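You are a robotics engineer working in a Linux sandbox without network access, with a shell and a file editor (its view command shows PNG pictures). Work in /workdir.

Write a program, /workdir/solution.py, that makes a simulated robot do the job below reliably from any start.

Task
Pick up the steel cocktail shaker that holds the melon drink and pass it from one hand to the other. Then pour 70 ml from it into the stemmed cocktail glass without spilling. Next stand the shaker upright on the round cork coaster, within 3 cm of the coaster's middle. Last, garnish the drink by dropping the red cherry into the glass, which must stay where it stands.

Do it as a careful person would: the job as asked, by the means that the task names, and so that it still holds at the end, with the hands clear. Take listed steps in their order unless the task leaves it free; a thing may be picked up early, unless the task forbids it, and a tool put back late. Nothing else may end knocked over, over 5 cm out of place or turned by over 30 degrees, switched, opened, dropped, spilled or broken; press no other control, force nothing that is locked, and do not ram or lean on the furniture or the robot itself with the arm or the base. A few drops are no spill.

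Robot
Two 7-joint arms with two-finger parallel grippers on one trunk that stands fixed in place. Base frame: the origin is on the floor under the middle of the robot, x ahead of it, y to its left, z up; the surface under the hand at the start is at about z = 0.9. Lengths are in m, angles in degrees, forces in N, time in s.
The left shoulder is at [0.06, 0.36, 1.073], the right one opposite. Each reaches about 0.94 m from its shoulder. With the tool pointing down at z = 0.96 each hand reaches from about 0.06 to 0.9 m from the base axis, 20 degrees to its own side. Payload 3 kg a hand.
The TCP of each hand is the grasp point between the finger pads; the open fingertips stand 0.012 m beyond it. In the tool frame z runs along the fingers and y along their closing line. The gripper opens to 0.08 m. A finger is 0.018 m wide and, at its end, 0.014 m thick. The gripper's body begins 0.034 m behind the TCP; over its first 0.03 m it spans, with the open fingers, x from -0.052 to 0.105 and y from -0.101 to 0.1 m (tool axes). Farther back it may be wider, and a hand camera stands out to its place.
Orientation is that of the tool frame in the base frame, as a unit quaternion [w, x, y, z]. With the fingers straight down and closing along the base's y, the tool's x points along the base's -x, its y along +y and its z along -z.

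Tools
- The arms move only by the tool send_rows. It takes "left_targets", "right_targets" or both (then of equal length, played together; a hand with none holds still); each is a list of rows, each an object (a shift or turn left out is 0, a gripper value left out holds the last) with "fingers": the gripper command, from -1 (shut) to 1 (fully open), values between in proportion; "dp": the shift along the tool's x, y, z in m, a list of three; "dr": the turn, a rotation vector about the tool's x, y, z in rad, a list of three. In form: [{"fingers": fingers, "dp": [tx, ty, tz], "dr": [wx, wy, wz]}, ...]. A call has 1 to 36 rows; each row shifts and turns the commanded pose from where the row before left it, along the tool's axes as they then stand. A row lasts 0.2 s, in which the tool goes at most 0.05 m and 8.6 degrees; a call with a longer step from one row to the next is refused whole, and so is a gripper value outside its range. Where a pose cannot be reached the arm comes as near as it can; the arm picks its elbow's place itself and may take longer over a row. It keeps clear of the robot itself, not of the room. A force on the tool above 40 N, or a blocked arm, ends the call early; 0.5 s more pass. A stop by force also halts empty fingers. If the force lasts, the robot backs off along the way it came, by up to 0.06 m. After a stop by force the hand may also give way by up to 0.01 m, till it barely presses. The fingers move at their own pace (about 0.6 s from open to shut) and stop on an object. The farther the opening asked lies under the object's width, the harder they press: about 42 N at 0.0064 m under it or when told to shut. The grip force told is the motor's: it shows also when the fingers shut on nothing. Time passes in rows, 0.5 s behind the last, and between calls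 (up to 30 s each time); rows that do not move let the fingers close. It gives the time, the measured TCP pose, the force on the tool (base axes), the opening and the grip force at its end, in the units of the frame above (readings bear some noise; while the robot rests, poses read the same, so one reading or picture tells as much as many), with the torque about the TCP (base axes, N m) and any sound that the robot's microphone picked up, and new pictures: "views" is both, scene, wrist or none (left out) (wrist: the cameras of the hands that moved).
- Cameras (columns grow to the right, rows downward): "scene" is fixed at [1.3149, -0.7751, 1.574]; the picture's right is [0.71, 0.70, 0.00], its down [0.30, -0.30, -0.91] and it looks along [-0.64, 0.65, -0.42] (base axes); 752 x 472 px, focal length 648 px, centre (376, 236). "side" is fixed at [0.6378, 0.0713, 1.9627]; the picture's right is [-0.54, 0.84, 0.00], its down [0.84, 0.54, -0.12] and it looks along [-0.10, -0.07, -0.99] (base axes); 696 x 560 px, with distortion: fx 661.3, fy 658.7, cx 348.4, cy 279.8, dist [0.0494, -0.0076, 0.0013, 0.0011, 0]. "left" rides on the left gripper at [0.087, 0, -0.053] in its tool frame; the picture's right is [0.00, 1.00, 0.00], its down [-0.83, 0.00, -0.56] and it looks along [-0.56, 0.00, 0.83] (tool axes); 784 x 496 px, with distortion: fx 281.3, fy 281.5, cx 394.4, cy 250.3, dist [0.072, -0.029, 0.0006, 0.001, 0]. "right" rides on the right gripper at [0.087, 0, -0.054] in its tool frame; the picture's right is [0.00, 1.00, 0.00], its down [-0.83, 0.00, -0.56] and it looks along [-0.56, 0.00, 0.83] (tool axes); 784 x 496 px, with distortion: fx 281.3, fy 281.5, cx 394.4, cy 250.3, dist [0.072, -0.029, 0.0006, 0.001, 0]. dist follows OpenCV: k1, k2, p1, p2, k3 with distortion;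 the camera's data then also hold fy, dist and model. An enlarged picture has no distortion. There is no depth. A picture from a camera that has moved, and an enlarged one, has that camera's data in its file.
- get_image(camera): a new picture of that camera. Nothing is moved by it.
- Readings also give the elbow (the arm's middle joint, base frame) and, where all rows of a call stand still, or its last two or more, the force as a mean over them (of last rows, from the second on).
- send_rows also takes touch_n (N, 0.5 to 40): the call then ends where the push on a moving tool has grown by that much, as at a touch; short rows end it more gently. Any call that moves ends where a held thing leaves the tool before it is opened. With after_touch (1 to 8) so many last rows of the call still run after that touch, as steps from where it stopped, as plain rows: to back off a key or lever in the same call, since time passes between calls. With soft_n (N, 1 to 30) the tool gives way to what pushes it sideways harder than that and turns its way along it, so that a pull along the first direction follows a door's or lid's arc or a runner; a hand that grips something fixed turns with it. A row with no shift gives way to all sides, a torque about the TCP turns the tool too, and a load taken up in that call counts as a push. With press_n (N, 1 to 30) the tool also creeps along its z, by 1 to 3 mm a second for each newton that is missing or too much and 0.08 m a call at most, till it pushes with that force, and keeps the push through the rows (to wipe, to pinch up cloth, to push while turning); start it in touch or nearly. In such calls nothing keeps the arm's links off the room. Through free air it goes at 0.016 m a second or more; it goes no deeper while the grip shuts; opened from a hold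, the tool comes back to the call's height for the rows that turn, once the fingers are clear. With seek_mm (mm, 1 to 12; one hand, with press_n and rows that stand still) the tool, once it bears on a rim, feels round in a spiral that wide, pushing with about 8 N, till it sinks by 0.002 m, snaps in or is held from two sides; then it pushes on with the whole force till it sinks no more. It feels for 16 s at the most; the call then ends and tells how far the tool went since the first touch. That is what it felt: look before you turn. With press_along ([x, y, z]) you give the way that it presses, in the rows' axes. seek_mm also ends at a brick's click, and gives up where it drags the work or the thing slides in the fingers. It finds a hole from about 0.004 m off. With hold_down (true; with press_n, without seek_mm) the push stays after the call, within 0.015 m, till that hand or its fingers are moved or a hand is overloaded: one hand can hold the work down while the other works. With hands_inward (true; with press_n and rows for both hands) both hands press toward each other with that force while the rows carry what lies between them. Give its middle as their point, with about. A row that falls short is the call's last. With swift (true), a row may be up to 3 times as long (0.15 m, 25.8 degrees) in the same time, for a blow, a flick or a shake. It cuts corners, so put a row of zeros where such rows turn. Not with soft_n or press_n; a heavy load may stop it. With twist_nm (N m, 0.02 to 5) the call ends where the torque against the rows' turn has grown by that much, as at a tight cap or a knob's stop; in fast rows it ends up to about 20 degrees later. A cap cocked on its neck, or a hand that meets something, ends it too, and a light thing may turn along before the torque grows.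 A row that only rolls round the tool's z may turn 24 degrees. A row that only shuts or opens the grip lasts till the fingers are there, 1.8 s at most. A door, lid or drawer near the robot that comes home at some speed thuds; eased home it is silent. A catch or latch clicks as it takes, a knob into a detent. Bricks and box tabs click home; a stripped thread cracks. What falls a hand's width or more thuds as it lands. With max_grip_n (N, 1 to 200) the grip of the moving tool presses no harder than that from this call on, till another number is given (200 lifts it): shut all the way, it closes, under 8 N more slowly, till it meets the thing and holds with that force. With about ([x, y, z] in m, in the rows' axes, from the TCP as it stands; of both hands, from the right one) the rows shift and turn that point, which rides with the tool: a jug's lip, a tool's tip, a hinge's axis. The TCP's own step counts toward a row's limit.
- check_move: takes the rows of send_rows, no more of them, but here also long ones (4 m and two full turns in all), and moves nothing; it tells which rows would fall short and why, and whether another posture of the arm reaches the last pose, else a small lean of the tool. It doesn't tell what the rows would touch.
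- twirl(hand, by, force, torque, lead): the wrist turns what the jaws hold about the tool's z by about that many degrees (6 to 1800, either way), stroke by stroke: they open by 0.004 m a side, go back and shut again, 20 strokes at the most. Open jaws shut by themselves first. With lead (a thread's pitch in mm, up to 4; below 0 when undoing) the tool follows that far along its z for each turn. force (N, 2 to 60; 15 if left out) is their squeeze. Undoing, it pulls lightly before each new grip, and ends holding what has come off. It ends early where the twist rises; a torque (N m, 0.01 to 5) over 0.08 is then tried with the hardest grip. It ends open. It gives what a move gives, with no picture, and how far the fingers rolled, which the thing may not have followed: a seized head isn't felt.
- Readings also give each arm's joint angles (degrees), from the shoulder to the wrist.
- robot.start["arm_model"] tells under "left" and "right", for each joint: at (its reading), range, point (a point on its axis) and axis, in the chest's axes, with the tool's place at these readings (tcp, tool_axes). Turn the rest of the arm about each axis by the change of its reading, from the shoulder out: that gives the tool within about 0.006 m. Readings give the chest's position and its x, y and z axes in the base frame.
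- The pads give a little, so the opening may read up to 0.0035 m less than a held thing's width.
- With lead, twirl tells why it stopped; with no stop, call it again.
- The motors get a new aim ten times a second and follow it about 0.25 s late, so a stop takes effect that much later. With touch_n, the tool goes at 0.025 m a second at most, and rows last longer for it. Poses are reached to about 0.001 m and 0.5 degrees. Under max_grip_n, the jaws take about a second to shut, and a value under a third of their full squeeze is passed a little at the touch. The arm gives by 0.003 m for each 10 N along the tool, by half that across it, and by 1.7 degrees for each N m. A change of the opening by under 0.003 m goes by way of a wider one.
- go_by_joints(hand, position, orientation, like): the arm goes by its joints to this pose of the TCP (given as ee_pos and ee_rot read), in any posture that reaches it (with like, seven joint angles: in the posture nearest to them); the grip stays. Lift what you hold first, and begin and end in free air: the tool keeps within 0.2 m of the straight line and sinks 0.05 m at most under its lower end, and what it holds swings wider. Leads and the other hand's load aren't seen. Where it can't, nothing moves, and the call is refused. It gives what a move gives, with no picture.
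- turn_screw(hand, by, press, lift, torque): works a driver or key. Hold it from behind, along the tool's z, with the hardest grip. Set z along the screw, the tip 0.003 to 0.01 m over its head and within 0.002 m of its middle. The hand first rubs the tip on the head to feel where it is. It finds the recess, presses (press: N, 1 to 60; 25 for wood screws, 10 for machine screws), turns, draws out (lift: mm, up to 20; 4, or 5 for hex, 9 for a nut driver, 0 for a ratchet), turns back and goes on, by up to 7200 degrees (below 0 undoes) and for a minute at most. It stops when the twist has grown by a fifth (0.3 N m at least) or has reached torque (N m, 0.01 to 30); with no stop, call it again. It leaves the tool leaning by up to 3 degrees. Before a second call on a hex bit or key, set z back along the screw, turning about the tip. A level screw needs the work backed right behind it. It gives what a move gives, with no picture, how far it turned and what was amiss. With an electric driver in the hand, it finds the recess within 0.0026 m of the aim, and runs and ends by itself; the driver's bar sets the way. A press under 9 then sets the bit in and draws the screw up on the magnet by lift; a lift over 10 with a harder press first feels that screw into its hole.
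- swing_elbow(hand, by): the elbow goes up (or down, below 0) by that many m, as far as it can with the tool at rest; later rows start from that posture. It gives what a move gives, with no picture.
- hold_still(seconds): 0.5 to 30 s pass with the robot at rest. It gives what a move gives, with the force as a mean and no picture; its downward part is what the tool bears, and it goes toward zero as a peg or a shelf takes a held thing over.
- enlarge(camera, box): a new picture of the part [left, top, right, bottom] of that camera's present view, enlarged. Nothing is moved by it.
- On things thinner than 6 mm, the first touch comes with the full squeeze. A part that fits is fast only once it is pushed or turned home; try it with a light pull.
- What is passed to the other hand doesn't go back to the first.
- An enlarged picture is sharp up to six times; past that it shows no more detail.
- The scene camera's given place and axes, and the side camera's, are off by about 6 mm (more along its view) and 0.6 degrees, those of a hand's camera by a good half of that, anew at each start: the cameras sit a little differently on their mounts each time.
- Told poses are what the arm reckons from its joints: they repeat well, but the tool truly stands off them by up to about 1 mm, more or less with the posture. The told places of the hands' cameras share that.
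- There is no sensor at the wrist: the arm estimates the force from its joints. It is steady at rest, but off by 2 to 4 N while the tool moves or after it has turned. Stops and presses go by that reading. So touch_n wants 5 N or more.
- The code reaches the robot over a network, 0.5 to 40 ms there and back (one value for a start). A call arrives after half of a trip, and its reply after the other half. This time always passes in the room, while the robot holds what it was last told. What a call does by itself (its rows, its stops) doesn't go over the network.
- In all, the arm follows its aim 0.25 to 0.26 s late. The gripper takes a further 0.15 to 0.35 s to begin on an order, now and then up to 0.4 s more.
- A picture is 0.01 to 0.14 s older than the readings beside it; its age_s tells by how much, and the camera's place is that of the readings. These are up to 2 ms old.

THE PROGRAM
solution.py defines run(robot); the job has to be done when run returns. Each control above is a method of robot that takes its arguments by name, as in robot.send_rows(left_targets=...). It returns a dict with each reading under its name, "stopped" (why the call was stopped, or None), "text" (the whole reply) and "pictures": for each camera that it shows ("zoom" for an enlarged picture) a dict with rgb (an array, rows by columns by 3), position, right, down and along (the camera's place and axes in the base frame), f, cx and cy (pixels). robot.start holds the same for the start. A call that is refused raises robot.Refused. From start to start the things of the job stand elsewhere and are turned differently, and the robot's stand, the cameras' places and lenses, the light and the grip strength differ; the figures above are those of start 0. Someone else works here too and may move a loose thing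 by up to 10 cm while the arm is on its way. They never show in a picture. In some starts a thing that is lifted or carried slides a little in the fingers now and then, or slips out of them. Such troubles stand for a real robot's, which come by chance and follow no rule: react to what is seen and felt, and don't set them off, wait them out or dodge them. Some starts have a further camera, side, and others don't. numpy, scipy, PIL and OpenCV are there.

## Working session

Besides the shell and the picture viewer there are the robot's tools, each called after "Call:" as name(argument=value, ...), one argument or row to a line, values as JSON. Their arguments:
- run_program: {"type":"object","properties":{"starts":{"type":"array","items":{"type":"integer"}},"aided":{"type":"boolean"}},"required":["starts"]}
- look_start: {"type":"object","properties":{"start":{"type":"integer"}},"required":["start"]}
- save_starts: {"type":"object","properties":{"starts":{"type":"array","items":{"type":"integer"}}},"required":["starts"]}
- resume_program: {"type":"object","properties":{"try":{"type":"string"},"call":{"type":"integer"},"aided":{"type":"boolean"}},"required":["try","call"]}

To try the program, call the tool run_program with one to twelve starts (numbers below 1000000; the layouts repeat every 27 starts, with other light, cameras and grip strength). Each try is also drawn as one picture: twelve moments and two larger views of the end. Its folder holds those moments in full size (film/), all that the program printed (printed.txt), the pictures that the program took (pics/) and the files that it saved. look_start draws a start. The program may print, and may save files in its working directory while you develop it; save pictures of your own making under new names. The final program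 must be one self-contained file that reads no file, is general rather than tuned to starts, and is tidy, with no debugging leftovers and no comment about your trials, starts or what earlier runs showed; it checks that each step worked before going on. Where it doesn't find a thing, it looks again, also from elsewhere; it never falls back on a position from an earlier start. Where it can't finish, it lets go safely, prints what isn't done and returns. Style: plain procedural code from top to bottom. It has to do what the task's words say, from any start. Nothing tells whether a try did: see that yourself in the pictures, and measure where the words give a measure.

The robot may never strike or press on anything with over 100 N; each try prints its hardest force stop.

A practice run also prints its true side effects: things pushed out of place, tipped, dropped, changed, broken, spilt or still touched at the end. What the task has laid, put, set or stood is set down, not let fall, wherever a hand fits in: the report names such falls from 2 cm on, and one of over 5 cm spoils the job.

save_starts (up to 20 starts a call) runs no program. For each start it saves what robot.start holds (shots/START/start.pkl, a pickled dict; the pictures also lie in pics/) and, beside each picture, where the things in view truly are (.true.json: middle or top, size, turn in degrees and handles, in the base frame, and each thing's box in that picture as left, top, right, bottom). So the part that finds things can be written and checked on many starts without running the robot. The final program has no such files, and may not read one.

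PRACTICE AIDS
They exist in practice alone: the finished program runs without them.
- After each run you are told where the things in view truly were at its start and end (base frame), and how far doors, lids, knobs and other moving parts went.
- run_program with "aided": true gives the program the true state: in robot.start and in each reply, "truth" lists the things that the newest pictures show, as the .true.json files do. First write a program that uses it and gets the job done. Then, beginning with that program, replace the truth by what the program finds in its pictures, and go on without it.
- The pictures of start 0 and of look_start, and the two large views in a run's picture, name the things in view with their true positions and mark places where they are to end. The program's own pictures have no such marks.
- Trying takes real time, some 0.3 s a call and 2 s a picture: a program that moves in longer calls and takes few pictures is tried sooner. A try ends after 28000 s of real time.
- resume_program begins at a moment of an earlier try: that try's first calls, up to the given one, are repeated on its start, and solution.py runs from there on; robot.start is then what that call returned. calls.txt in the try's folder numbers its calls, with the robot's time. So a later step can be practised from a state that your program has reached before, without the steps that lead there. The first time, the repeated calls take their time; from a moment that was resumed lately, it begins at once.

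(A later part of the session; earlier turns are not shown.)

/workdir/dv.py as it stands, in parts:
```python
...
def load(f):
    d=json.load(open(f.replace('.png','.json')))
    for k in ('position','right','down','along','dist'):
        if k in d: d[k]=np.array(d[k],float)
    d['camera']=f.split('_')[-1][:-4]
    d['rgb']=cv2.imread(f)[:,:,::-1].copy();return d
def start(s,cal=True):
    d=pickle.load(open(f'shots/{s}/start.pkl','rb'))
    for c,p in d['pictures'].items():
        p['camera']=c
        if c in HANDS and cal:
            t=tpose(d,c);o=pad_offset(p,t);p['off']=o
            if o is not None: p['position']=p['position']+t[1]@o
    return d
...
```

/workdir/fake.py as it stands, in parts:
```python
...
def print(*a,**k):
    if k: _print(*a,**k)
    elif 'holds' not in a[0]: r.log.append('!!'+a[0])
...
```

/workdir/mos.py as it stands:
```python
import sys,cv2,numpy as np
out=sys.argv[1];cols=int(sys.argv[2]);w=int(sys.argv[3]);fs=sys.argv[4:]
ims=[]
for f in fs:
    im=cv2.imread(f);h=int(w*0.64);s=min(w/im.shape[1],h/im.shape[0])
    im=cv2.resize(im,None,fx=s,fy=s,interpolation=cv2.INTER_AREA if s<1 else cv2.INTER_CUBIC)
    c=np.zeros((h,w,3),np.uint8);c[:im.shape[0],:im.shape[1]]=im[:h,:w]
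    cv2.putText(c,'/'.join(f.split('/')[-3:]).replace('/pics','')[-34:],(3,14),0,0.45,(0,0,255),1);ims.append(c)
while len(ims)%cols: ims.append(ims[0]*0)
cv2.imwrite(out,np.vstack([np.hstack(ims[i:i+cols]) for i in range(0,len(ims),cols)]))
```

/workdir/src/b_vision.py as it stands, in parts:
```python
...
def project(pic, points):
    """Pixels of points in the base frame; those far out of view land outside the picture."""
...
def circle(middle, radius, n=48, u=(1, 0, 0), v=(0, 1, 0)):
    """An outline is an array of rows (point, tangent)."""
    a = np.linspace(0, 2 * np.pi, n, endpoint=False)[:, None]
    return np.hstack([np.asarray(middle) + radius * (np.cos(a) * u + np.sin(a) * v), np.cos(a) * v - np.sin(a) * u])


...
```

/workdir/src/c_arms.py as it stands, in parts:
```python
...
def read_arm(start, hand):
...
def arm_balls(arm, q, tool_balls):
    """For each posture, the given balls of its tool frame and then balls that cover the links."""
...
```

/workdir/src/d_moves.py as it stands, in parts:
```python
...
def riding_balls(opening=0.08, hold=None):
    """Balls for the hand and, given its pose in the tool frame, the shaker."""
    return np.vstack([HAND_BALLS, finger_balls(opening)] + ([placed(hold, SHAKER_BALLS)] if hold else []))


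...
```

```bash
cd /workdir; cat src/e_look.py src/f_meter.py src/z_dev.py; cat dv.py mk.sh
```

```text
# ---------------------------------------------------------------- looking

def corrected(w, camera, pic):
    """The picture with its camera's name and, for a hand's camera, its truer place."""
    pic = dict(pic, camera=camera)
    if camera in HANDS:
        pic["position"] = pic["position"] + tool_pose(w, camera)[1] @ w.offsets[camera]
    return pic


def picture(w, camera):
    return corrected(w, camera, w.robot.get_image(camera=camera)["pictures"][camera])


def facing(pics, point):
    """The pictures that show this point, those of the hands if there are any."""
    showing = [pic for pic in pics if (point - pic["position"]) @ pic["along"] > 0.03
               and in_picture(pic, project(pic, point), 15)]
    return [pic for pic in showing if pic["camera"] in HANDS] or showing


def best_fit(pics, guesses, outline_from, modes, height, strength):
    """The best supported fit of any guess to any one picture."""
    fits = []
    for guess in guesses:
        for pic in facing(pics, at_height(guess[0], height)):
            distance = np.linalg.norm(guess[0] - pic["position"])
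            pose, support = fit_outline([pic], outline_from, guess, modes, strength=strength)
            fits.append((support - 0.3 * distance, support, pose))
    return max(fits, key=lambda fit: fit[0], default=(0, 0, None))[1:]


def spot_shaker(w, pics):
    known = w.things.get("shaker")
    modes = [shift_mode(AHEAD, 0.01), shift_mode(LEFT, 0.01), turn_mode(UP, 20)]
    places = [place for place, _ in search_shaker(pics)[:2]]
    for spin in (0, 60, -60, 120, -120, 180):
        R = turn(UP, spin) @ (known[1] if known else np.eye(3))
        guesses = [(place, R) for place in places + ([known[0]] if known else [])]
        support, pose = best_fit(pics, guesses, shaker_outline, modes, TABLE + 0.12, edge_strength)
        if support > 0.45:
            return pose
    return None


def spot_glass(w, pics):
    places = [place for place, _ in search_glass(pics)[:2]] + ([w.things["glass"][0]] if "glass" in w.things else [])
    support, pose = best_fit(pics, [(at_height(place, GLASS_TOP), np.eye(3)) for place in places], glass_outline,
                             [shift_mode(AHEAD, 0.01), shift_mode(LEFT, 0.01)], GLASS_TOP, line_strength)
    return pose if support > 0.55 else None


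def best_find(pics, find):
    """The find of the picture that shows the thing best, hands' cameras and near ones first."""
    finds = [(found, pic) for found, pic in zip(map(find, pics), pics) if found]
    worth = [fit - 0.4 * np.linalg.norm(place - pic["position"]) + 0.15 * (pic["camera"] in HANDS) for (place, fit), pic in finds]
    return (finds[int(np.argmax(worth))][0][0], np.eye(3)) if finds else None


def spot_coaster(w, pics):
    return best_find(pics, find_coaster)


def spot_cherry(w, pics):
    return best_find(pics, find_cherry)


SPOTTERS = {"shaker": spot_shaker, "glass": spot_glass, "coaster": spot_coaster, "cherry": spot_cherry}


def spot(w, name, pics):
    """Note where the pictures show a thing. Returns how far it is from where it was, or None if unseen."""
    pose = SPOTTERS[name](w, pics)
    if pose is None:
        return None
    shift = apart(pose[0], w.things.get(name, pose)[0])
    w.things[name] = pose
    return shift


def view_pose(target, azimuth, elevation, distance):
    """The tool pose that aims the hand's camera at the target, looking along the azimuth."""
    R = tool_axes(azimuth, elevation - CAMERA_DIP)
    return target - distance * tool_axes(azimuth, elevation)[:, 2] - R @ CAMERA_AT, R


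def take_view(w, hand, target, views, costs, obstacles, but=()):
    """Aim the hand's camera at the target from the best of the views (azimuth, elevation, distance)."""
    paths, kept = [], []
    for view, cost in zip(views, costs):
        pose = view_pose(target, *view)
        line = np.c_[np.linspace(target, pose[0] + pose[1] @ CAMERA_AT, 12), np.full(12, 0.01)]
        hidden = np.clip(1 - clearance(line, obstacles_for(w, hand, but)) / 0.04, 0, 1)
        paths.append([(pose, present_balls(w, hand), obstacles)])
        kept.append(cost + 0.5 * hidden)
    return views[approach(w, hand, paths, kept, "a place to look from")]


def search(w, name):
    """Find a thing anew: with all cameras as they stand, then from other places over the bar top."""
    if spot(w, name, [picture(w, camera) for camera in w.cameras]) is not None:
        return
    for y, hand in ((0.15, "left"), (-0.15, "right"), (0.45, "left"), (-0.4, "right"), (-0.1, "left")):
        if hand == w.holder:
            continue
        views = list(product((-60, -30, 0, 30, 60), (55, 75), (0.5,)))
        try:
            take_view(w, hand, np.array([0.7, y, TABLE]), views, [abs(v[0]) / 600 for v in views], obstacles_for(w, hand))
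        except Setback:
            continue
        if spot(w, name, [picture(w, hand)]) is not None:
            return
    raise Setback(f"the {name} is not to be seen")


def survey(w):
    """Learn from the first pictures how the hands' cameras sit and where the things are."""
    for hand in HANDS:
        offset = pad_offset(w.robot.start["pictures"][hand], tool_pose(w, hand))
        if offset is not None:
            w.offsets[hand] = offset
    pics = [corrected(w, camera, pic) for camera, pic in w.robot.start["pictures"].items()]
    for name in SPOTTERS:
        spot(w, name, pics)


def find_the_rest(w):
    for name in SPOTTERS:
        if name not in w.things:
            search(w, name)


def held_shaker(w):
    return chain(tool_pose(w, w.holder), w.hold)


def measure_hold(w, cameras):
    """Update the shaker's pose in the hand, where it can slide and swing between the pads. Returns if it was seen."""
    tcp, R = inverse(w.hold)
    modes = [shift_mode(R[:, 0], 0.012), shift_mode(R[:, 1], 0.0015), shift_mode(R[:, 2], 0.004),
             turn_mode(R[:, 1], 8, tcp), turn_mode(UP, 3 if w.holder == "left" else 0.5)]
    pics = [shrunk(picture(w, camera), 2) for camera in cameras]
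    pose, support = fit_outline(pics, shaker_outline, held_shaker(w), modes, searches=4, trust=0.06)
    if support > 0.4:
        w.hold = chain(inverse(tool_pose(w, w.holder)), pose)
    return support > 0.4


def check_hold(w, both_cameras=False):
    """Make sure that the shaker is still in the hand, and note how it lies there now."""
    if w.holder is None or width(w, w.holder) < 0.028:
        w.holder = None
        raise Setback("the shaker has slipped out of the hand")
    if not (both_cameras and measure_hold(w, HANDS)):
        measure_hold(w, [w.holder])


def box_around(pic, point, reach):
    """The part of a picture that shows what lies within reach of a point."""
    middle, half = project(pic, point), pic["f"] * reach / np.linalg.norm(point - pic["position"])
    corners = np.r_[middle - [half, 0.8 * half], middle + [half, 0.8 * half]]
    return np.clip(corners, 0, pic["rgb"].shape[1::-1] * 2).astype(int).tolist()


def drink_in_glass(w, box):
    """The drink in the glass in ml, from how high it stands on the bowl's far wall in a close-up."""
    pic = corrected(w, "left", w.robot.enlarge(camera="left", box=box)["pictures"]["zoom"])
    modes = [shift_mode(axis, 0.004) for axis in np.eye(3)]
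    (rim, _), support = fit_outline([pic], glass_outline, w.things["glass"], modes, strength=line_strength)
    if support < 0.5 or apart(rim, w.things["glass"][0]) > 0.012:
        raise Setback("the glass is no longer where the drink falls")
    depths = np.arange(0.004, BOWL_DEPTHS[-1], 0.0001)
    radii = np.interp(depths, BOWL_DEPTHS, BOWL_RADII)
    far = bearing(rim - pic["position"])
    wall = np.array([rim + radii[:, None] * heading(far + side) - depths[:, None] * UP for side in range(-60, 61, 2)])
    red, green, blue = np.moveaxis(sample(colours(pic), project(pic, wall)), -1, 0)
    wet = np.clip(((2 * green - red - blue) / (green + 0.1) - 0.2) / 0.3, 0, 1).mean(axis=0)
    slices = np.pi * radii ** 2 * 0.0001 * 1e6
    rise = np.maximum(np.diff(wet, prepend=wet[0]), 0) * (depths < 0.042)
    jumps = np.convolve(rise, np.ones(11), "same")
    if jumps.max() < 0.25:  # no level line: little drink, or a choppy one
        return float(wet @ slices)
    under = np.cumsum(slices[::-1])[::-1]
    return float(np.convolve(rise * under, np.ones(11), "same")[jumps.argmax()] / jumps.max())


def settled_drink(w, box):
    """The drink in the glass in ml. It stands too high while it is stirred up, so near the mark give it time."""
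    readings = [drink_in_glass(w, box)]
    while readings[0] > POUR_ML - 20 and len(readings) < 3:
        w.now = w.robot.hold_still(seconds=2)
        readings.append(drink_in_glass(w, box))
    return min(readings)




# ================= development logging only
import pickle, os, time
np.set_printoptions(precision=4, suppress=True, linewidth=170)
DEV = {"truth": {}, "n": 0}
NAMES = {"shaker": "right cocktail shaker", "glass": "cocktail glass", "coaster": "coaster", "cherry": "cocktail cherry"}
class Logged:
    def __init__(s, robot):
        s.r = robot; s.start = robot.start; s.Refused = robot.Refused; s.keep(robot.start)
    def keep(s, r):
        for t in r.get("truth") or []: DEV["truth"][t["name"]] = t
    def __getattr__(s, name):
        def call(**k):
            r = getattr(s.r, name)(**k); s.keep(r); DEV["n"] += 1
            if "clock" in r and name not in ("get_image", "enlarge") and (r["stopped"] or len(k.get("right_targets", [0, 0])) != 1 or "fingers" in k["right_targets"][0]):
                h = "left" if "left_targets" in k else "right" if "right_targets" in k else k.get("hand", "right")
                rows = k.get(h + "_targets", [])
                print(f'   #{DEV["n"]} {r["clock"]:.0f}s {name[:4]} {h[0]}{len(rows)}', np.round(r[h + "_ee_pos"], 3), np.round(r[h + "_joint angles"]).astype(int), "F", r[h + "_contact_force"], "w", r[h + "_grip_width"], r[h + "_grip_force"], "STOP " + str(r["stopped"]) if r["stopped"] else "", r.get("sound") or r.get("sounds") or "")
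                extra = [l for l in r["text"].split("\n") if not l.startswith(("left", "right", "chest", "clock"))]
                if extra and not r["stopped"]: print("      text:", extra)
            return r
        return call
def true_of(name):
    t = DEV["truth"].get(NAMES[name])
    return t and {k: v for k, v in t.items() if k in ("centre", "yaw", "tilt", "foot_top_z")}
_spot = spot
def spot(w, name, pics):
    shift = _spot(w, name, pics); p = w.things.get(name); t = true_of(name)
    c = p and p[0] + (p[1] @ [0.016, 0, 0] if name == "shaker" else 0)
    print(f'  SPOT #{DEV["n"]}', name, [q["camera"] for q in pics], "shift", shift if shift is None else round(shift, 4), c, p and round(bearing(p[1][:, 0]), 1), "ERR", t and p and ((c - t["centre"])[:2] * 1000).round(1))
    return shift
_fit = fit_outline
def fit_outline(*a, **k):
    r = _fit(*a, **k); DEV["sup"] = r[1]; return r
_mh = measure_hold
def measure_hold(w, pics):
    old = w.hold; ok = _mh(w, pics); p = held_shaker(w); g = inverse(w.hold)
    print(f'  HOLD #{DEV["n"]}', list(pics), f'sup {DEV["sup"]:.2f} tcp', g[0], "pitch %.1f" % -np.degrees(np.arcsin(g[1][2, 2])), "mid", p[0] + p[1] @ [0.016, 0, 0.079], "tilt %.1f yaw %.1f" % (tilt_of(p[1]), bearing(p[1][:, 0]) - 90), true_of("shaker"))
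    return ok
_best = best_of
def best_of(g, c):
    k = _best(g, c); DEV["grade"] = g[k] if k is not None else 0; return k
def _wrap(name):
    f = globals()[name]
    def g(w, hand, paths, costs, purpose):
        k = f(w, hand, paths, costs, purpose); R = paths[k][0][0][1]
        print(f'  PLAN {hand} {purpose}: {DEV["grade"]:.2f} az {bearing(R[:, 0] + R[:, 2]):.0f} pitch {-np.degrees(np.arcsin(R[2, 2])):.0f}'); return k
    globals()[name] = g
for _n in ("choose", "approach"): _wrap(_n)
_picture = corrected
def corrected(w, camera, pic):
    DEV["w"] = w; out = _picture(w, camera, pic)
    with open("state.pkl", "ab") as f:
        pickle.dump({"n": DEV["n"], "camera": camera, "zoom": "dist" not in pic and camera in HANDS, "position": out["position"], "things": dict(w.things), "holder": w.holder, "hold": w.hold, "tools": {h: tool_pose(w, h) for h in HANDS}, "truth": dict(DEV["truth"]), "clock": w.now["clock"]}, f)
    return out
_dg = drink_in_glass
def drink_in_glass(w, box):
    v = _dg(w, box); print(f'  METER {w.now["clock"]:.1f}s tilt {tilt_of(held_shaker(w)[1]):.1f} ml {v:.1f} sup {DEV["sup"]:.2f}', true_of("shaker")); return v
_fc = find_coaster
def find_coaster(pic, hole=0.0, least=0.45):
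    r = _fc(pic, hole, least)
    if hole: print("  RING", pic["camera"], r)
    return r
_init = Setback.__init__
def _i(s, *a): print("  SETBACK", *a); _init(s, *a)
Setback.__init__ = _i
KNOCK = False
if KNOCK:
    def stand_shaker_on_coaster(w):
        p, R = tool_pose(w, "left"); g = w.things["glass"][0]
        move(w, "right", [shifted(tool_pose(w, "right"), 0.15)])
        set_fingers(w, "left", 0)
        d = unit(at_height(g - p, 0))
        send_path(w, "left", [(at_height(p, 1.03), R), (at_height(g, 1.03) - 0.11 * d, R)], step=0.02)
        send_path(w, "left", [(at_height(g, 1.015) + 0.08 * d, R)], step=0.1, swift=True)
        w.robot.hold_still(seconds=8)
    def garnish(w): pass
_run = run
def run(robot):
    _run(Logged(robot))
import json,pickle,glob,time,sys,os
for f in sorted(glob.glob('/workdir/src/[a-y]_*.py')): exec(compile(open(f).read(),f,'exec'))
np.set_printoptions(precision=4,suppress=True,linewidth=170)
def things(s):
    th={}
    for f in glob.glob(f'shots/{s}/pics/*.true.json'):
        for t in json.load(open(f))['things']: th[t['name']]=t
    return th
def truth(s):
    th=things(s)
    o=[np.array(th[k]['centre']) for k in ('right cocktail shaker','cocktail glass','coaster','cocktail cherry')]
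    o[0]=o[0]-[0.016,0,0.079];return o
def tpose(r,h):
    q=r[h+'_ee_rot'];return np.array(r[h+'_ee_pos'],float),Rotation.from_quat([*q[1:],q[0]]).as_matrix()
def load(f):
    d=json.load(open(f.replace('.png','.json')))
    for k in ('position','right','down','along','dist'):
        if k in d: d[k]=np.array(d[k],float)
    d['camera']=f.split('_')[-1][:-4]
    d['rgb']=cv2.imread(f)[:,:,::-1].copy();return d
def start(s,cal=True):
    d=pickle.load(open(f'shots/{s}/start.pkl','rb'))
    for c,p in d['pictures'].items():
        p['camera']=c
        if c in HANDS and cal:
            t=tpose(d,c);o=pad_offset(p,t);p['off']=o
            if o is not None: p['position']=p['position']+t[1]@o
    return d
def overlay(pic,outline_from,pose,s=1,col=(0,255,0),im=None):
    if im is None: im=cv2.resize(pic['rgb'][:,:,::-1],None,fx=s,fy=s,interpolation=cv2.INTER_CUBIC)
    o=outline_from(pose[1].T@(pic['position']-pose[0]))
    for u in project(pic,o[:,:3]@pose[1].T+pose[0]):
        if abs(u).max()<3000: cv2.circle(im,tuple(np.round(((u+0.5)*s-0.5)*16).astype(int)),16,col,-1,cv2.LINE_AA,4)
    return im
def states(run):
    """pictures of a run with the logged state"""
    S=[]
    with open(f'runs/{run}/state.pkl','rb') as f:
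        while True:
            try: S.append(pickle.load(f))
            except EOFError: break
    files=sorted(glob.glob(f'runs/{run}/pics/*.png'));out=[];used=set()
    for s in S:
        if not isinstance(s,dict): continue
        name='zoom' if s['zoom'] else s['camera']
        fs=[f for f in files if f.endswith('_'+name+'.png') and f not in used]
        if not fs: continue
        used.add(fs[0]);s['file']=fs[0];out.append(s)
    return out
def spic(s):
    p=load(s['file']);p['position']=s['position'];p['camera']=s['camera'];return p
#!/bin/bash
cd /workdir; if [ "$1" = dev ]; then cat src/[a-z]_*.py > solution.py; else cat src/[a-y]_*.py > solution.py; fi; python3 -m py_compile solution.py && wc -l solution.py
```

```bash
cd /workdir; cat src/g_steps.py
```

```text
# ---------------------------------------------------------------- picking the shaker up and passing it on

def barrel_grip(azimuth):
    """The left hand's pose on the barrel, in the shaker's frame."""
    R = tool_axes(azimuth, 3)
    return BARREL_GRIP_H * UP - 0.002 * R[:, 2], R


def block_grip():
    """The right hand's pose on the block, in the shaker's frame."""
    return np.array([0.046, 0, BLOCK_GRIP_H]), tool_axes(180, 5)


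def carried(w, shaker_pose):
    """The holding hand's pose that puts the shaker at a pose."""
    return chain(shaker_pose, inverse(w.hold))


def upright(pose, z):
    return at_height(pose[0], z), turn(UP, bearing(pose[1][:, 0]))


def stand_clear(w, hand):
    """Draw an empty hand back and up, toward its own side."""
    here = tool_pose(w, hand)
    side = LEFT if hand == "left" else -LEFT
    free = present_balls(w, hand), obstacles_for(w, hand)
    shifts = list(product((0.1, 0.05, 0), (0.15, 0.08, 0), (0.12, 0.05, 0)))
    paths = [[((shifted(here, up, back)[0] + out * side, here[1]), *free)] for back, up, out in shifts]
    best = best_of(rehearse(w.arms[hand], [posture(w, hand)] * len(paths), paths), -2 * np.sum(shifts, axis=1))
    if best is not None:
        send_path(w, hand, [paths[best][0][0]])


def meeting_poses(w):
    """Poses of the shaker at which the right hand can take it, each with a cost."""
    poses = [(np.array([x, y, CARRY_Z]), turn(UP, spin))
             for x, y, spin in product((0.5, 0.58), (0.1, 0.0, -0.12), (-90, -75, -60, -45, -30))]
    free = riding_balls(), obstacles_for(w, "right", but=("arm", "shaker"))
    paths = [[(shifted(chain(pose, block_grip()), back=back), *free) for back in (0.1, 0)] for pose in poses]
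    grades = rehearse(w.arms["right"], [posture(w, "right")] * len(paths), paths)
    return [(pose, 1 - np.sqrt(grade) + abs(pose[0][1]) / 2 + abs(bearing(pose[1][:, 0]) + 70) / 400)
            for pose, grade in zip(poses, grades) if grade > 0]


def ready_right_hand(w):
    """Turn the right hand toward the left one, well away from the things."""
    free = riding_balls(), obstacles_for(w, "right")
    paths = [[((np.array([0.5, y, 1.28]), tool_axes(100, 4)), *free)] for y in (-0.3, -0.36)]
    approach(w, "right", paths, [0, 0.05], "its waiting place")


def line_up_on_barrel(w):
    """Bring the open left hand just before the barrel, following the shaker if it is moved. Returns the grip."""
    meetings = meeting_poses(w)
    for _ in range(5):
        shaker, empty = w.things["shaker"], riding_balls()
        everything, others = obstacles_for(w, "left"), obstacles_for(w, "left", but=("shaker",))
        standing = obstacles_for(w, "left", but=("arm", "shaker"))
        grips, paths, costs = [], [], []
        for azimuth, (meeting, cost) in product((-38, -30, -20, -10, 10, 20, 30, 38), meetings):
            grip = barrel_grip(azimuth)
            pose, passing, loaded = chain(shaker, grip), chain(meeting, grip), riding_balls(hold=inverse(grip))
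            grips.append(grip)
            paths.append([(shifted(pose, 0.12, 0.1), empty, everything), (shifted(pose, 0, 0.07), empty, others),
                          (pose, empty, others), (shifted(pose, CARRY_Z - TABLE), loaded, others),
                          (passing, loaded, standing), (shifted(passing, back=0.1), empty, standing)])
            costs.append(cost + abs(azimuth + 20) / 500 + 0.3 * (abs(azimuth) > 35))
        grip = grips[approach(w, "left", paths, costs, "the shaker")]
        pic = picture(w, "left")
        shift = spot(w, "shaker", [pic])
        spot(w, "glass", [pic])
        if shift is None:
            search(w, "shaker")
        elif shift < 0.02 and gap(shaker, w.things["shaker"])[1] < 12:
            move(w, "left", [shifted(chain(w.things["shaker"], grip), back=0.07)])
            shift = spot(w, "shaker", [picture(w, "left")])
            if shift is not None and shift < 0.012:
                return grip
            move(w, "left", [shifted(tool_pose(w, "left"), 0.1, 0.08)])
    raise Setback("the left hand could not be lined up on the shaker")


def let_go_of_shaker(w, hand):
    """Open the hand on the shaker, which stands or is in the other hand, and draw it back."""
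    set_fingers(w, hand, 0.08 if hand == "left" else 0.07)
    if w.holder == hand:
        w.things["shaker"], w.holder = upright(held_shaker(w), TABLE), None
    send_path(w, hand, [shifted(tool_pose(w, hand), back=0.075)], step=0.015)


def lower_shaker(w, level):
    """Lower the shaker, upright, until it stands on what lies at this level."""
    hand, shaker = w.holder, held_shaker(w)
    if shaker[0][2] > level + 0.012 or tilt_of(shaker[1]) > 4:
        send_path(w, hand, [carried(w, upright(shaker, level + 0.008))], step=0.005, touch_n=12)
    send_path(w, hand, [carried(w, upright(shaker, level - 0.008))], step=0.001, touch_n=6)


def lift_shaker(w, pose, height, step, slide):
    """Lift the left hand from its pose on the barrel. If the shaker slides by more than allowed, put it back."""
    send_path(w, "left", [shifted(pose, height)], step=step)
    if width(w, "left") < 0.06 or not measure_hold(w, ["left"]):
        send_path(w, "left", [pose], step=0.005, touch_n=6)
    elif inverse(w.hold)[0][2] > BARREL_GRIP_H + slide:
        lower_shaker(w, TABLE)
    else:
        return True
    return False


def pick_up_shaker(w):
    ready_right_hand(w)
    for _ in range(6):
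        grip = line_up_on_barrel(w)
        pose = chain(w.things["shaker"], grip)
        if send_path(w, "left", [shifted(pose, back=0.05), pose], step=0.01) is None:
            set_fingers(w, "left", 0)
        if 0.06 < width(w, "left") < 0.072:
            w.holder, w.hold, w.origins["shaker"] = "left", inverse(grip), w.things.pop("shaker")[0]
            if lift_shaker(w, pose, 0.03, 0.008, 0.008) and lift_shaker(w, pose, CARRY_Z - TABLE, 0.02, 0.025):
                return
        let_go_of_shaker(w, "left")
    raise Setback("the shaker did not stay in the left hand")


def take_by_block(w, shaker):
    """Grip the shaker's block with the right hand, from just before it. Returns whether that worked."""
    pose = chain(shaker, block_grip())
    if send_path(w, "right", [shifted(pose, back=0.045), pose], step=0.01) is None:
        set_fingers(w, "right", 0)
        if 0.033 < width(w, "right") < 0.046:
            w.holder, w.hold = "right", inverse(block_grip())
            w.things.pop("shaker", None)
            return True
    let_go_of_shaker(w, "right")
    return False


def pass_shaker(w):
    move(w, "left", [carried(w, upright(held_shaker(w), CARRY_Z))], step=0.01, degrees=3)
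    meetings, others = meeting_poses(w), obstacles_for(w, "left")
    paths = [[(carried(w, meeting), present_balls(w, "left"), others),
              (shifted(carried(w, meeting), back=0.1), riding_balls(), others)] for meeting, _ in meetings]
    meeting = meetings[choose(w, "left", paths, [cost for _, cost in meetings], "the right hand")][0]
    move(w, "left", [carried(w, meeting)], step=0.025, degrees=5)
    set_fingers(w, "right", 0.066)
    for _ in range(4):
        check_hold(w)
        if tilt_of(held_shaker(w)[1]) > 4:
            move(w, "left", [carried(w, meeting)], step=0.01, degrees=3)
        move(w, "right", [shifted(chain(held_shaker(w), block_grip()), back=0.08)])
        before = held_shaker(w)
        steady = measure_hold(w, HANDS) and gap(before, held_shaker(w))[1] < 8
        if steady and take_by_block(w, held_shaker(w)):
            let_go_of_shaker(w, "left")
            return
    raise Setback("the right hand did not get hold of the shaker's block")


def fetch_shaker(w):
    """Get the shaker from wherever it is into the right hand, by way of the left."""
    if w.holder is None:
        if "shaker" not in w.things:
            set_fingers(w, "left", 0.08)
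            search(w, "shaker")
        pick_up_shaker(w)
    pass_shaker(w)


# ---------------------------------------------------------------- pouring

def pouring_pose(glass, azimuth, tilt):
    """The shaker's pose when it leans toward the azimuth with its lip just over the glass."""
    out, t = heading(azimuth), np.radians(max(tilt, 1))
    R = turn(np.cross(UP, out), tilt) @ turn(UP, azimuth - LIP_AZIMUTH)
    lift = max(min(0.17 * np.cos(t), 0.045 / np.tan(t)), 0.17 * np.cos(t) * np.clip((60 - tilt) / 30, 0, 1), 0)
    lip = glass + (0.023 + lift) * UP - 0.008 * out
    return lip - R @ (RIM_R * heading(LIP_AZIMUTH) + SHAKER_H * UP), R


def beside_glass(glass, azimuth):
    position, R = pouring_pose(glass, azimuth, 0)
    return at_height(position, CARRY_Z) - 0.07 * heading(azimuth), R


def line_up_on_glass(w):
    """Bring the shaker beside the glass and the left camera opposite it. Returns the azimuth of the pour."""
    for _ in range(5):
        stand_clear(w, "left")
        check_hold(w)
        glass = w.things["glass"][0]
        everything, standing = obstacles_for(w, "right"), obstacles_for(w, "right", but=("arm",))
        azimuths = (125, 115, 135, 105, 145, 95, 85)
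        paths = [[(carried(w, beside_glass(glass, azimuth)), present_balls(w, "right"), everything)]
                 + [(carried(w, pouring_pose(glass, azimuth, tilt)), riding_balls(0.042), standing)
                    for tilt in (0, 30, 60, 80, 98)] for azimuth in azimuths]
        azimuth = azimuths[choose(w, "right", paths, [abs(a - 125) / 300 for a in azimuths], "the glass")]
        move(w, "right", [carried(w, beside_glass(glass, azimuth))], step=0.025, degrees=5)
        swept = [as_obstacles(placed(pouring_pose(glass, azimuth, tilt), SHAKER_BALLS)) for tilt in (45, 65, 80, 95)]
        views = list(product(azimuth - 180 + np.arange(-45, 46, 15), (35, 42), (0.25, 0.3)))
        costs = [abs(side - azimuth + 185) / 100 + (elevation - 35) / 100 + far for side, elevation, far in views]
        take_view(w, "left", glass - 0.02 * UP, views, costs, np.vstack([obstacles_for(w, "left")] + swept), ("glass",))
        shift = spot(w, "glass", [picture(w, "left")])
        if shift is None:
            search(w, "glass")
        elif shift < 0.015:
            return azimuth
    raise Setback("the shaker could not be lined up on the glass")


def tip_shaker(w, aim, azimuth, tilts):
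    """Tip the shaker about its lip through the tilts; a repeated one is a pause. Returns the hand's new aim."""
    steps = [np.linspace(old, new, 2 + int(abs(new - old) / 4))[1:] for old, new in zip(tilts, tilts[1:])]
    poses = [carried(w, pouring_pose(w.things["glass"][0], azimuth, tilt)) for tilt in np.hstack([tilts[0], *steps])]
    move(w, "right", poses, step=0.02, start=aim)
    return poses[-1]


def swing_in_hand(w):
    """By how many degrees the shaker has turned in the fingers; a slide too small to be sure of is not noted."""
    before = w.hold
    check_hold(w)
    distance, angle = gap(inverse(before), inverse(w.hold))
    if distance < 0.004 and angle < 2:
        w.hold, angle = before, 0
    return angle


def pour(w):
    """Pour in ever smaller dashes, and read the level in the glass after each one."""
    azimuth = line_up_on_glass(w)
    box = box_around(picture(w, "left"), w.things["glass"][0] - 0.015 * UP, 0.07)
    poured = drink_in_glass(w, box)
    check_hold(w, both_cameras=True)
    w.tilt = max(w.tilt - 6, 58)
    rest = w.tilt - 3
    try:
        aim = tip_shaker(w, None, azimuth, [0, rest])
        for _ in range(80):
            if poured > POUR_ML - 1.5 or w.tilt > 102:
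                break
            swing = swing_in_hand(w)
            rest, w.tilt = rest - swing, w.tilt - swing
            aim = tip_shaker(w, aim, azimuth, [rest, w.tilt - 1.5] + [w.tilt] * 6 + [w.tilt - 1.5] + [w.tilt - 3] * 4)
            rest, before, poured = w.tilt - 3, poured, settled_drink(w, box)
            gained, wanted = max(poured - before, 0), max((POUR_ML - poured) / 2, 2.5)
            w.tilt += np.clip((wanted - 0.5 * gained) / ML_PER_DEGREE, -1 if gained > 0.5 else 0.35, 2.5)
    finally:
        if w.holder:
            tip_shaker(w, None, azimuth, [min(rest, tilt_of(held_shaker(w)[1])), 0])
            move(w, "right", [carried(w, beside_glass(w.things["glass"][0], azimuth))], step=0.02)
    poured = settled_drink(w, box)
    if poured < POUR_ML - 3:
        raise Setback(f"only {poured:.0f} ml are in the glass")
    print(f"The glass holds {poured:.0f} ml.")


# ---------------------------------------------------------------- standing the shaker down

def standing_pose(place, R):
    """The shaker's pose that has a place between the barrel's middle and that of its whole base."""
    return place - 0.008 * R[:, 0], R


def bring_shaker_over(w, place):
    """Carry the shaker to 5 cm over a place, turned so that the hand can leave it there."""
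    hand = w.holder
    check_hold(w)
    lifted = carried(w, upright(held_shaker(w), max(held_shaker(w)[0][2], CARRY_Z)))
    obstacles = obstacles_for(w, hand)
    loaded, empty = (present_balls(w, hand), obstacles), (riding_balls(), obstacles)
    paths, costs = [], []
    for higher, spin in product((0, 0.06), range(0, 360, 10)):
        pose = carried(w, standing_pose(place, turn(UP, spin)))
        paths.append([(shifted(lifted, higher), *loaded), (shifted(pose, CARRY_Z - place[2] + higher), *loaded),
                      (shifted(pose, 0.05), *loaded), (pose, *loaded),
                      (shifted(pose, 0, 0.08), *empty), (shifted(pose, 0.15, 0.1), *empty)])
        costs.append(abs(bearing(pose[1][:, 2]) - (25 if hand == "right" else -25)) / 200 + higher)
    path = paths[choose(w, hand, paths, costs, "set the shaker down")]
    move(w, hand, [leg[0] for leg in path[:3]], step=0.025, degrees=5)


def set_shaker_down(w, place):
    hand = w.holder
    check_hold(w, both_cameras=True)
    pose = standing_pose(place, upright(held_shaker(w), 0)[1])
    move(w, hand, [carried(w, shifted(pose, 0.03))], step=0.01, degrees=3)
    lower_shaker(w, place[2])
    let_go_of_shaker(w, hand)


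def line_up_on_coaster(w):
    """Bring the shaker over the coaster and the left camera beside it, following the coaster if it is moved."""
    for _ in range(5):
        coaster = w.things["coaster"][0]
        bring_shaker_over(w, coaster)
        views = list(product(np.arange(-105, 16, 15), (30, 45), (0.3, 0.4, 0.5)))
        take_view(w, "left", coaster, views, [far / 2 for _, _, far in views], obstacles_for(w, "left"), ("shaker",))
        shift = spot(w, "coaster", [picture(w, camera) for camera in w.cameras if camera != "right"])
        if shift is not None and shift < 0.015:
            return
        stand_clear(w, "left")
        if shift is None:
            move(w, "right", [shifted(tool_pose(w, "right"), 0.15)], step=0.025)
            search(w, "coaster")
    raise Setback("the shaker could not be lined up on the coaster")


def stands_on_coaster(w):
    """Whether the hands' cameras show the shaker upright, with the coaster's edge close around its foot."""
    pics = [picture(w, hand) for hand in HANDS]
    if spot(w, "shaker", pics) is None:
        raise Setback("the shaker is not to be seen standing upright")
    foot = chain(w.things["shaker"], (0.008 * AHEAD, np.eye(3)))[0]
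    finds = [find_coaster(pic, hole=0.04, least=0.2) for pic in pics]
    return any(found and apart(found[0], foot) < 0.018 for found in finds)


def stand_shaker_on_coaster(w):
    for tries_left in (2, 1, 0):
        line_up_on_coaster(w)
        set_shaker_down(w, w.things["coaster"][0])
        done = stands_on_coaster(w)
        if done or not tries_left or not take_by_block(w, w.things["shaker"]):
            break
    for hand in HANDS:
        stand_clear(w, hand)
    if not done:
        print("Not done: the shaker does not stand at the coaster's middle.")


# ---------------------------------------------------------------- the cherry

def cherry_grip(cherry, azimuth, pitch):
    return at_height(cherry, TABLE + (0.0145 if pitch == 90 else 0.0175)), tool_axes(azimuth, pitch)


def drop_legs(w, azimuth, pitch, obstacles):
    pose = w.things["glass"][0] + (0.01 + 0.035 * np.cos(np.radians(pitch))) * UP, tool_axes(azimuth, pitch)
    return [(shifted(pose, 0.07), riding_balls(0.04), obstacles), (pose, HAND_BALLS, obstacles)]


def line_up_on_cherry(w):
    """Bring the hand that suits best just before the cherry, following it if it is moved. Returns hand and pose."""
    for _ in range(6):
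        grips = list(product(np.arange(-180, 180, 22.5), (90, 72, 55)))
        costs = [(90 - pitch) / 200 + extra for extra, (_, pitch) in product((0, 0.1), grips)]
        paths, worth = {}, {}
        for hand in HANDS:
            free = riding_balls(0.05), obstacles_for(w, hand, but=("cherry",))
            paths[hand] = []
            for drop_pitch, (azimuth, pitch) in product((75, 35), grips):
                pose = cherry_grip(w.things["cherry"][0], azimuth, pitch)
                above, before = shifted(pose, 0.15, 0.05), shifted(pose, back=0.05)
                paths[hand].append([(end, *free) for end in (above, before, pose, before, above)]
                                   + drop_legs(w, azimuth, drop_pitch, free[1]))
            plan = plan_approach(w, hand, paths[hand], costs)
            worth[hand] = plan[0] if plan else -np.inf
        hand = max(HANDS, key=worth.get)
        set_fingers(w, hand, 0.05)
        grip = grips[approach(w, hand, paths[hand], costs, "the cherry") % len(grips)]
        shift = spot(w, "cherry", [picture(w, hand)])
        if shift is None or shift < 0.02:
            move(w, hand, [shifted(cherry_grip(w.things["cherry"][0], *grip), back=0.05)], step=0.025)
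            shift = spot(w, "cherry", [picture(w, hand)])
            if shift is not None and shift < 0.012:
                return hand, cherry_grip(w.things["cherry"][0], *grip)
            move(w, hand, [shifted(tool_pose(w, hand), 0.15)])
        stand_clear(w, hand)
        if shift is None:
            search(w, "cherry")
    raise Setback("no hand could be lined up on the cherry")


def holds_cherry(w, hand):
    return 0.012 < width(w, hand) < 0.028


def pick_up_cherry(w):
    """Returns the hand that now holds the cherry well over the bar top, or None."""
    hand, pose = line_up_on_cherry(w)
    send_path(w, hand, [shifted(pose, back=0.03), pose], step=0.008)
    set_fingers(w, hand, 0, max_grip_n=15)
    w.origins["cherry"], before = pose, shifted(pose, back=0.05)
    send_path(w, hand, [before], step=0.015)
    if not holds_cherry(w, hand):
        set_fingers(w, hand, 0.05)
    send_path(w, hand, [shifted(before, 0.15)], step=0.02)
    return hand if holds_cherry(w, hand) else None


def drop_cherry(w, hand):
    """Carry the cherry over the glass and let it fall. Returns whether it left the fingers over the bowl."""
    for _ in range(4):
        ways = list(product(bearing(tool_pose(w, hand)[1][:, 0]) + np.array([0, -25, 25, -50, 50, -90, 90]), (75, 55, 35)))
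        obstacles = obstacles_for(w, hand, but=("cherry",))
        try:
            way = ways[approach(w, hand, [drop_legs(w, *way, obstacles) for way in ways],
                                np.arange(len(ways)) / 200, "the glass")]
        except Setback:
            if holds_cherry(w, hand):
                raise
        if not holds_cherry(w, hand):
            break
        shift = spot(w, "glass", [picture(w, hand)])
        if shift is None:
            search(w, "glass")
        elif shift < 0.015:
            over, pose = (leg[0] for leg in drop_legs(w, *way, obstacles))
            send_path(w, hand, [over, pose], step=0.015)
            break
    else:
        raise Setback("the cherry could not be lined up on the glass")
    over_bowl = apart(tool_pose(w, hand)[0], w.things["glass"][0]) < 0.03
    set_fingers(w, hand, 0.04)
    send_path(w, hand, [shifted(tool_pose(w, hand), 0.07)], step=0.02)
    stand_clear(w, hand)
    return over_bowl


def garnish(w):
    for _ in range(5):
        hand = next((hand for hand in HANDS if holds_cherry(w, hand)), None) or pick_up_cherry(w)
        if hand and drop_cherry(w, hand):
            if spot(w, "cherry", [picture(w, camera) for camera in w.cameras]) is None:
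                return
        else:
            search(w, "cherry")
    raise Setback("the cherry did not get into the glass")


# ---------------------------------------------------------------- the whole job

def attempt(w, step):
    """Do a step. After a setback, draw the empty hands back and take it up again."""
    for tries_left in (2, 1, 0):
        try:
            return step(w)
        except (Setback, w.robot.Refused):
            if not tries_left:
                raise
        for hand in HANDS:
            if hand != w.holder:
                stand_clear(w, hand)


def put_things_down(w):
    """Put what the hands still hold back on the bar top."""
    if w.holder:
        places = [w.origins["shaker"]] + ([w.things["coaster"][0]] if w.holder == "right" else [])
        for place in places[::-1] + [at_height(held_shaker(w)[0], TABLE)]:
            try:
                bring_shaker_over(w, place)
            except Setback:
                continue
            set_shaker_down(w, place)
            break
    for hand in HANDS:
        if holds_cherry(w, hand):
            pose, free = w.origins["cherry"], (riding_balls(0.05), obstacles_for(w, hand, but=("cherry",)))
            ends = shifted(pose, 0.15, 0.05), shifted(pose, back=0.05), pose
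            approach(w, hand, [[(end, *free) for end in ends]], [0], "put the cherry back")
            move(w, hand, ends, step=0.015)
            set_fingers(w, hand, 0.05)
            move(w, hand, ends[::-1], step=0.015)
        if hand != w.holder:
            stand_clear(w, hand)


def run(robot):
    w = SimpleNamespace(robot=robot, now=robot.start, cameras=list(robot.start["pictures"]),
                        arms={hand: read_arm(robot.start, hand) for hand in HANDS},
                        offsets={hand: np.zeros(3) for hand in HANDS}, things={}, origins={},
                        holder=None, hold=None, tilt=0)
    survey(w)
    steps = [("finding the things", find_the_rest), ("picking up and passing the shaker", fetch_shaker),
             ("pouring", pour), ("standing the shaker on the coaster", stand_shaker_on_coaster), ("the garnish", garnish)]
    for k, (_, step) in enumerate(steps):
        try:
            attempt(w, step)
        except (Setback, robot.Refused) as trouble:
            print(f"Not done: {', '.join(name for name, _ in steps[k:])}; {trouble}.")
            try:
                put_things_down(w)
            except (Setback, robot.Refused) as more_trouble:
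                print(f"What the hands hold could not be put down: {more_trouble}.")
            return
```

```bash
cd /workdir; cat runs/017_start24/printed.txt | head -40; cat runs/017_start24/solution.py; cat > t15.py <<'E'
from dv import *
d=start(24)
for h in HANDS:
    a=read_arm(d,h); print(h); print(np.degrees(a['at'])); print(a['points']); print(a['axes'])
E
python3 t15.py
```

```text
{'stopped': None, 'text': "clock: 248.7\nleft_ee_pos: [0.8397, -0.0818, 1.091]\nleft_ee_rot: [0.177, 0.818, -0.335, 0.433]\nleft_contact_force: [1.0, -0.3, 2.1]\nleft_wrist_torque: [-0.33, 0.21, -0.01]\nleft_grip_width: 0.019\nleft_grip_force: 13.7\nleft_joint angles: [0.5, 60.8, 48.7, 61.1, -40.7, 18.8, -182.6]\nleft_elbow: [0.3621, 0.2951, 1.18]\nright_ee_pos: [0.5085, -0.3102, 1.1485]\nright_ee_rot: [-0.282, 0.67, 0.315, 0.61]\nright_contact_force: [0.3, 0.6, -1.4]\nright_wrist_torque: [-0.07, -0.06, -0.18]\nright_grip_width: 0.07\nright_grip_force: 0.1\nright_joint angles: [8.3, -30.7, -18.3, 155.8, 99.1, 55.4, 49.3]\nright_elbow: [-0.0288, -0.3991, 1.385]\nleft joints allow a turn about the tool's z of: [30.0, -350.0]\nthe left forearm leant on something, up to 35 N\nchest position: [-0.0008, 0.0003, 1.073]\nchest axes: [[1.0, 0.0, 0.0008], [0.0, 1.0, -0.0002], [-0.0008, 0.0002, 1.0]]\nhardest press of base, trunk or arm so far: 35 N", 'clock': 248.7, 'left_ee_pos': [0.8397, -0.0818, 1.091], 'left_ee_rot': [0.177, 0.818, -0.335, 0.433], 'left_contact_force': [1.0, -0.3, 2.1], 'left_wrist_torque': [-0.33, 0.21, -0.01], 'left_grip_width': 0.019, 'left_grip_force': 13.7, 'left_joint angles': [0.5, 60.8, 48.7, 61.1, -40.7, 18.8, -182.6], 'left_elbow': [0.3621, 0.2951, 1.18], 'right_ee_pos': [0.5085, -0.3102, 1.1485], 'right_ee_rot': [-0.282, 0.67, 0.315, 0.61], 'right_contact_force':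 [0.3, 0.6, -1.4], 'right_wrist_torque': [-0.07, -0.06, -0.18], 'right_grip_width': 0.07, 'right_grip_force': 0.1, 'right_joint angles': [8.3, -30.7, -18.3, 155.8, 99.1, 55.4, 49.3], 'right_elbow': [-0.0288, -0.3991, 1.385], "left joints allow a turn about the tool's z of": [30.0, -350.0], 'the left forearm leant on something, up to 35 N': '', 'chest position': [-0.0008, 0.0003, 1.073], 'chest axes': [[1.0, 0.0, 0.0008], [0.0, 1.0, -0.0002], [-0.0008, 0.0002, 1.0]], 'hardest press of base, trunk or arm so far': '35 N', 'arm_model': {'left': {'at': [7.4, -13.81, 5.81, 94.51, 1.43, 99.26, 13.31], 'range': [[-164.0, 164.0], [-99.0, 99.0], [-164.0, 164.0], [6.0, 174.0], [-164.0, 164.0], [-33.0, 179.0], [-209.0, 119.0]], 'point': [[0.06, 0.36, 0.0], [0.06, 0.36, 0.0], [-0.0148, 0.3697, 0.3069], [0.0631, 0.3512, 0.3265], [0.4187, 0.2652, 0.4695], [0.4187, 0.2652, 0.4695], [0.5043, 0.245, 0.3624]], 'axis': [[0.0, 0.0, -1.0], [0.1289, 0.9917, 0.0], [0.2368, -0.0308, -0.9711], [0.2257, 0.9739, 0.0242], [-0.9607, 0.2267, -0.1604], [0.2297, 0.9733, -0.0004], [0.0006, 0.0003, 1.0]], 'slides': [False, False, False, False, False, False, False], 'tcp': [0.5042, 0.2449, 0.2624], 'tool_axes': [[-1.0, -0.0005, 0.0006], [-0.0005, 1.0, -0.0003], [-0.0006, -0.0003, -1.0]]}, 'right': {'at': [21.88, -11.47, 6.66, 91.78, 1.35, 99.63, 28.61], 'range': [[-164.0, 164.0], [-99.0, 99.0], [-164.0, 164.0], [6.0, 174.0], [-164.0, 164.0], [-33.0, 179.0], [-209.0, 119.0]], 'point': [[0.06, -0.36, 0.0], [0.06, -0.36, 0.0], [0.0017, -0.3834, 0.3097], [0.0727, -0.3446, 0.326], [0.392, -0.1681, 0.4714], [0.392, -0.1681, 0.4714], [0.4692, -0.1259, 0.3644]], 'axis': [[0.0, 0.0, 1.0], [-0.3727, 0.9279, 0.0], [-0.1845, -0.0741, 0.98], [-0.4757, 0.8793, -0.0231], [0.8654, 0.4725, 0.1669], [-0.4792, 0.8777, 0.0001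], [-0.0003, -0.0001, -1.0]], 'slides': [False, False, False, False, False, False, False], 'tcp': [0.4691, -0.1259, 0.2644], 'tool_axes': [[-1.0, -0.0004, 0.0003], [-0.0004, 1.0, -0.0001], [-0.0003, -0.0001, -1.0]]}}}
def run(robot):
    print({k:v for k,v in robot.start.items() if k not in ('pictures','truth')})
    for c in ('scene','side','right'): robot.get_image(camera=c)
left
[  7.4  -13.81   5.81  94.51   1.43  99.26  13.31]
[[ 0.06    0.3602  1.073 ]
 [ 0.06    0.3602  1.073 ]
 [-0.0148  0.3699  1.3799]
 [ 0.0631  0.3514  1.3995]
 [ 0.4187  0.2654  1.5425]
 [ 0.4187  0.2654  1.5425]
 [ 0.5043  0.2452  1.4354]]
[[ 0.      0.     -1.    ]
 [ 0.1289  0.9917  0.    ]
 [ 0.2368 -0.0308 -0.9711]
 [ 0.2257  0.9739  0.0242]
 [-0.9607  0.2267 -0.1604]
 [ 0.2297  0.9733 -0.0004]
 [ 0.0006  0.0003  1.    ]]
right
[ 21.88 -11.47   6.66  91.78   1.35  99.63  28.61]
[[ 0.06   -0.3598  1.073 ]
 [ 0.06   -0.3598  1.073 ]
 [ 0.0017 -0.3832  1.3827]
 [ 0.0727 -0.3444  1.399 ]
 [ 0.392  -0.1679  1.5444]
 [ 0.392  -0.1679  1.5444]
 [ 0.4692 -0.1257  1.4374]]
[[ 0.      0.      1.    ]
 [-0.3727  0.9279  0.    ]
 [-0.1845 -0.0741  0.98  ]
 [-0.4757  0.8793 -0.0231]
 [ 0.8654  0.4725  0.1669]
 [-0.4792  0.8777  0.0001]
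 [-0.0003 -0.0001 -1.    ]]
```

```bash
cd /workdir; cat > t15.py <<'E'
from dv import *
d=start(24)
q={'left':[0.5,60.8,48.7,61.1,-40.7,18.8,-182.6],'right':[8.3, -30.7, -18.3, 155.8, 99.1, 55.4, 49.3]}
ims=[]
for f in ('189_scene','190_side'):
    p=load(f'runs/017_start24/pics/{f}.png')
    im=cv2.resize(p['rgb'][:,:,::-1],None,fx=1.5,fy=1.5,interpolation=cv2.INTER_CUBIC); raw=im.copy()
    for h in HANDS:
        a=read_arm(d,h)
        B=arm_balls(a,np.radians(q[h])[None],riding_balls(0.02)[None])[0]
        if h=='left': print(B[-12:])
        for b in B:
            u=project(p,b[:3]); r=p['f']*b[3]/((b[:3]-p['position'])@p['along'])
            cv2.circle(im,tuple(np.round(u*1.5).astype(int)),int(r*1.5),(0,255,0) if h=='left' else (255,0,0),1,cv2.LINE_AA)
    cv2.imwrite(f'tmp/{f}.png',im)
E
python3 t15.py; python3 mos.py tmp/m.png 1 1000 tmp/189_scene.png tmp/190_side.png
```

```text
[[0.06   0.3602 1.073  0.11  ]
 [0.1979 0.359  1.1501 0.08  ]
 [0.3359 0.3577 1.2272 0.08  ]
 [0.3619 0.2956 1.1797 0.1   ]
 [0.471  0.2693 1.2153 0.07  ]
 [0.5338 0.2095 1.1911 0.062 ]
 [0.6804 0.0701 1.1347 0.06  ]
 [0.711  0.103  1.1331 0.058 ]
 [0.7383 0.1323 1.1316 0.048 ]
 [0.6668 0.0555 1.1355 0.06  ]
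 [0.6894 0.1787 1.1504 0.04  ]
 [0.6235 0.2069 1.1701 0.045 ]]
[[0.06   0.3602 1.073  0.11  ]
 [0.1979 0.359  1.1501 0.08  ]
 [0.3359 0.3577 1.2272 0.08  ]
 [0.3619 0.2956 1.1797 0.1   ]
 [0.471  0.2693 1.2153 0.07  ]
 [0.5338 0.2095 1.1911 0.062 ]
 [0.6804 0.0701 1.1347 0.06  ]
 [0.711  0.103  1.1331 0.058 ]
 [0.7383 0.1323 1.1316 0.048 ]
 [0.6668 0.0555 1.1355 0.06  ]
 [0.6894 0.1787 1.1504 0.04  ]
 [0.6235 0.2069 1.1701 0.045 ]]
```

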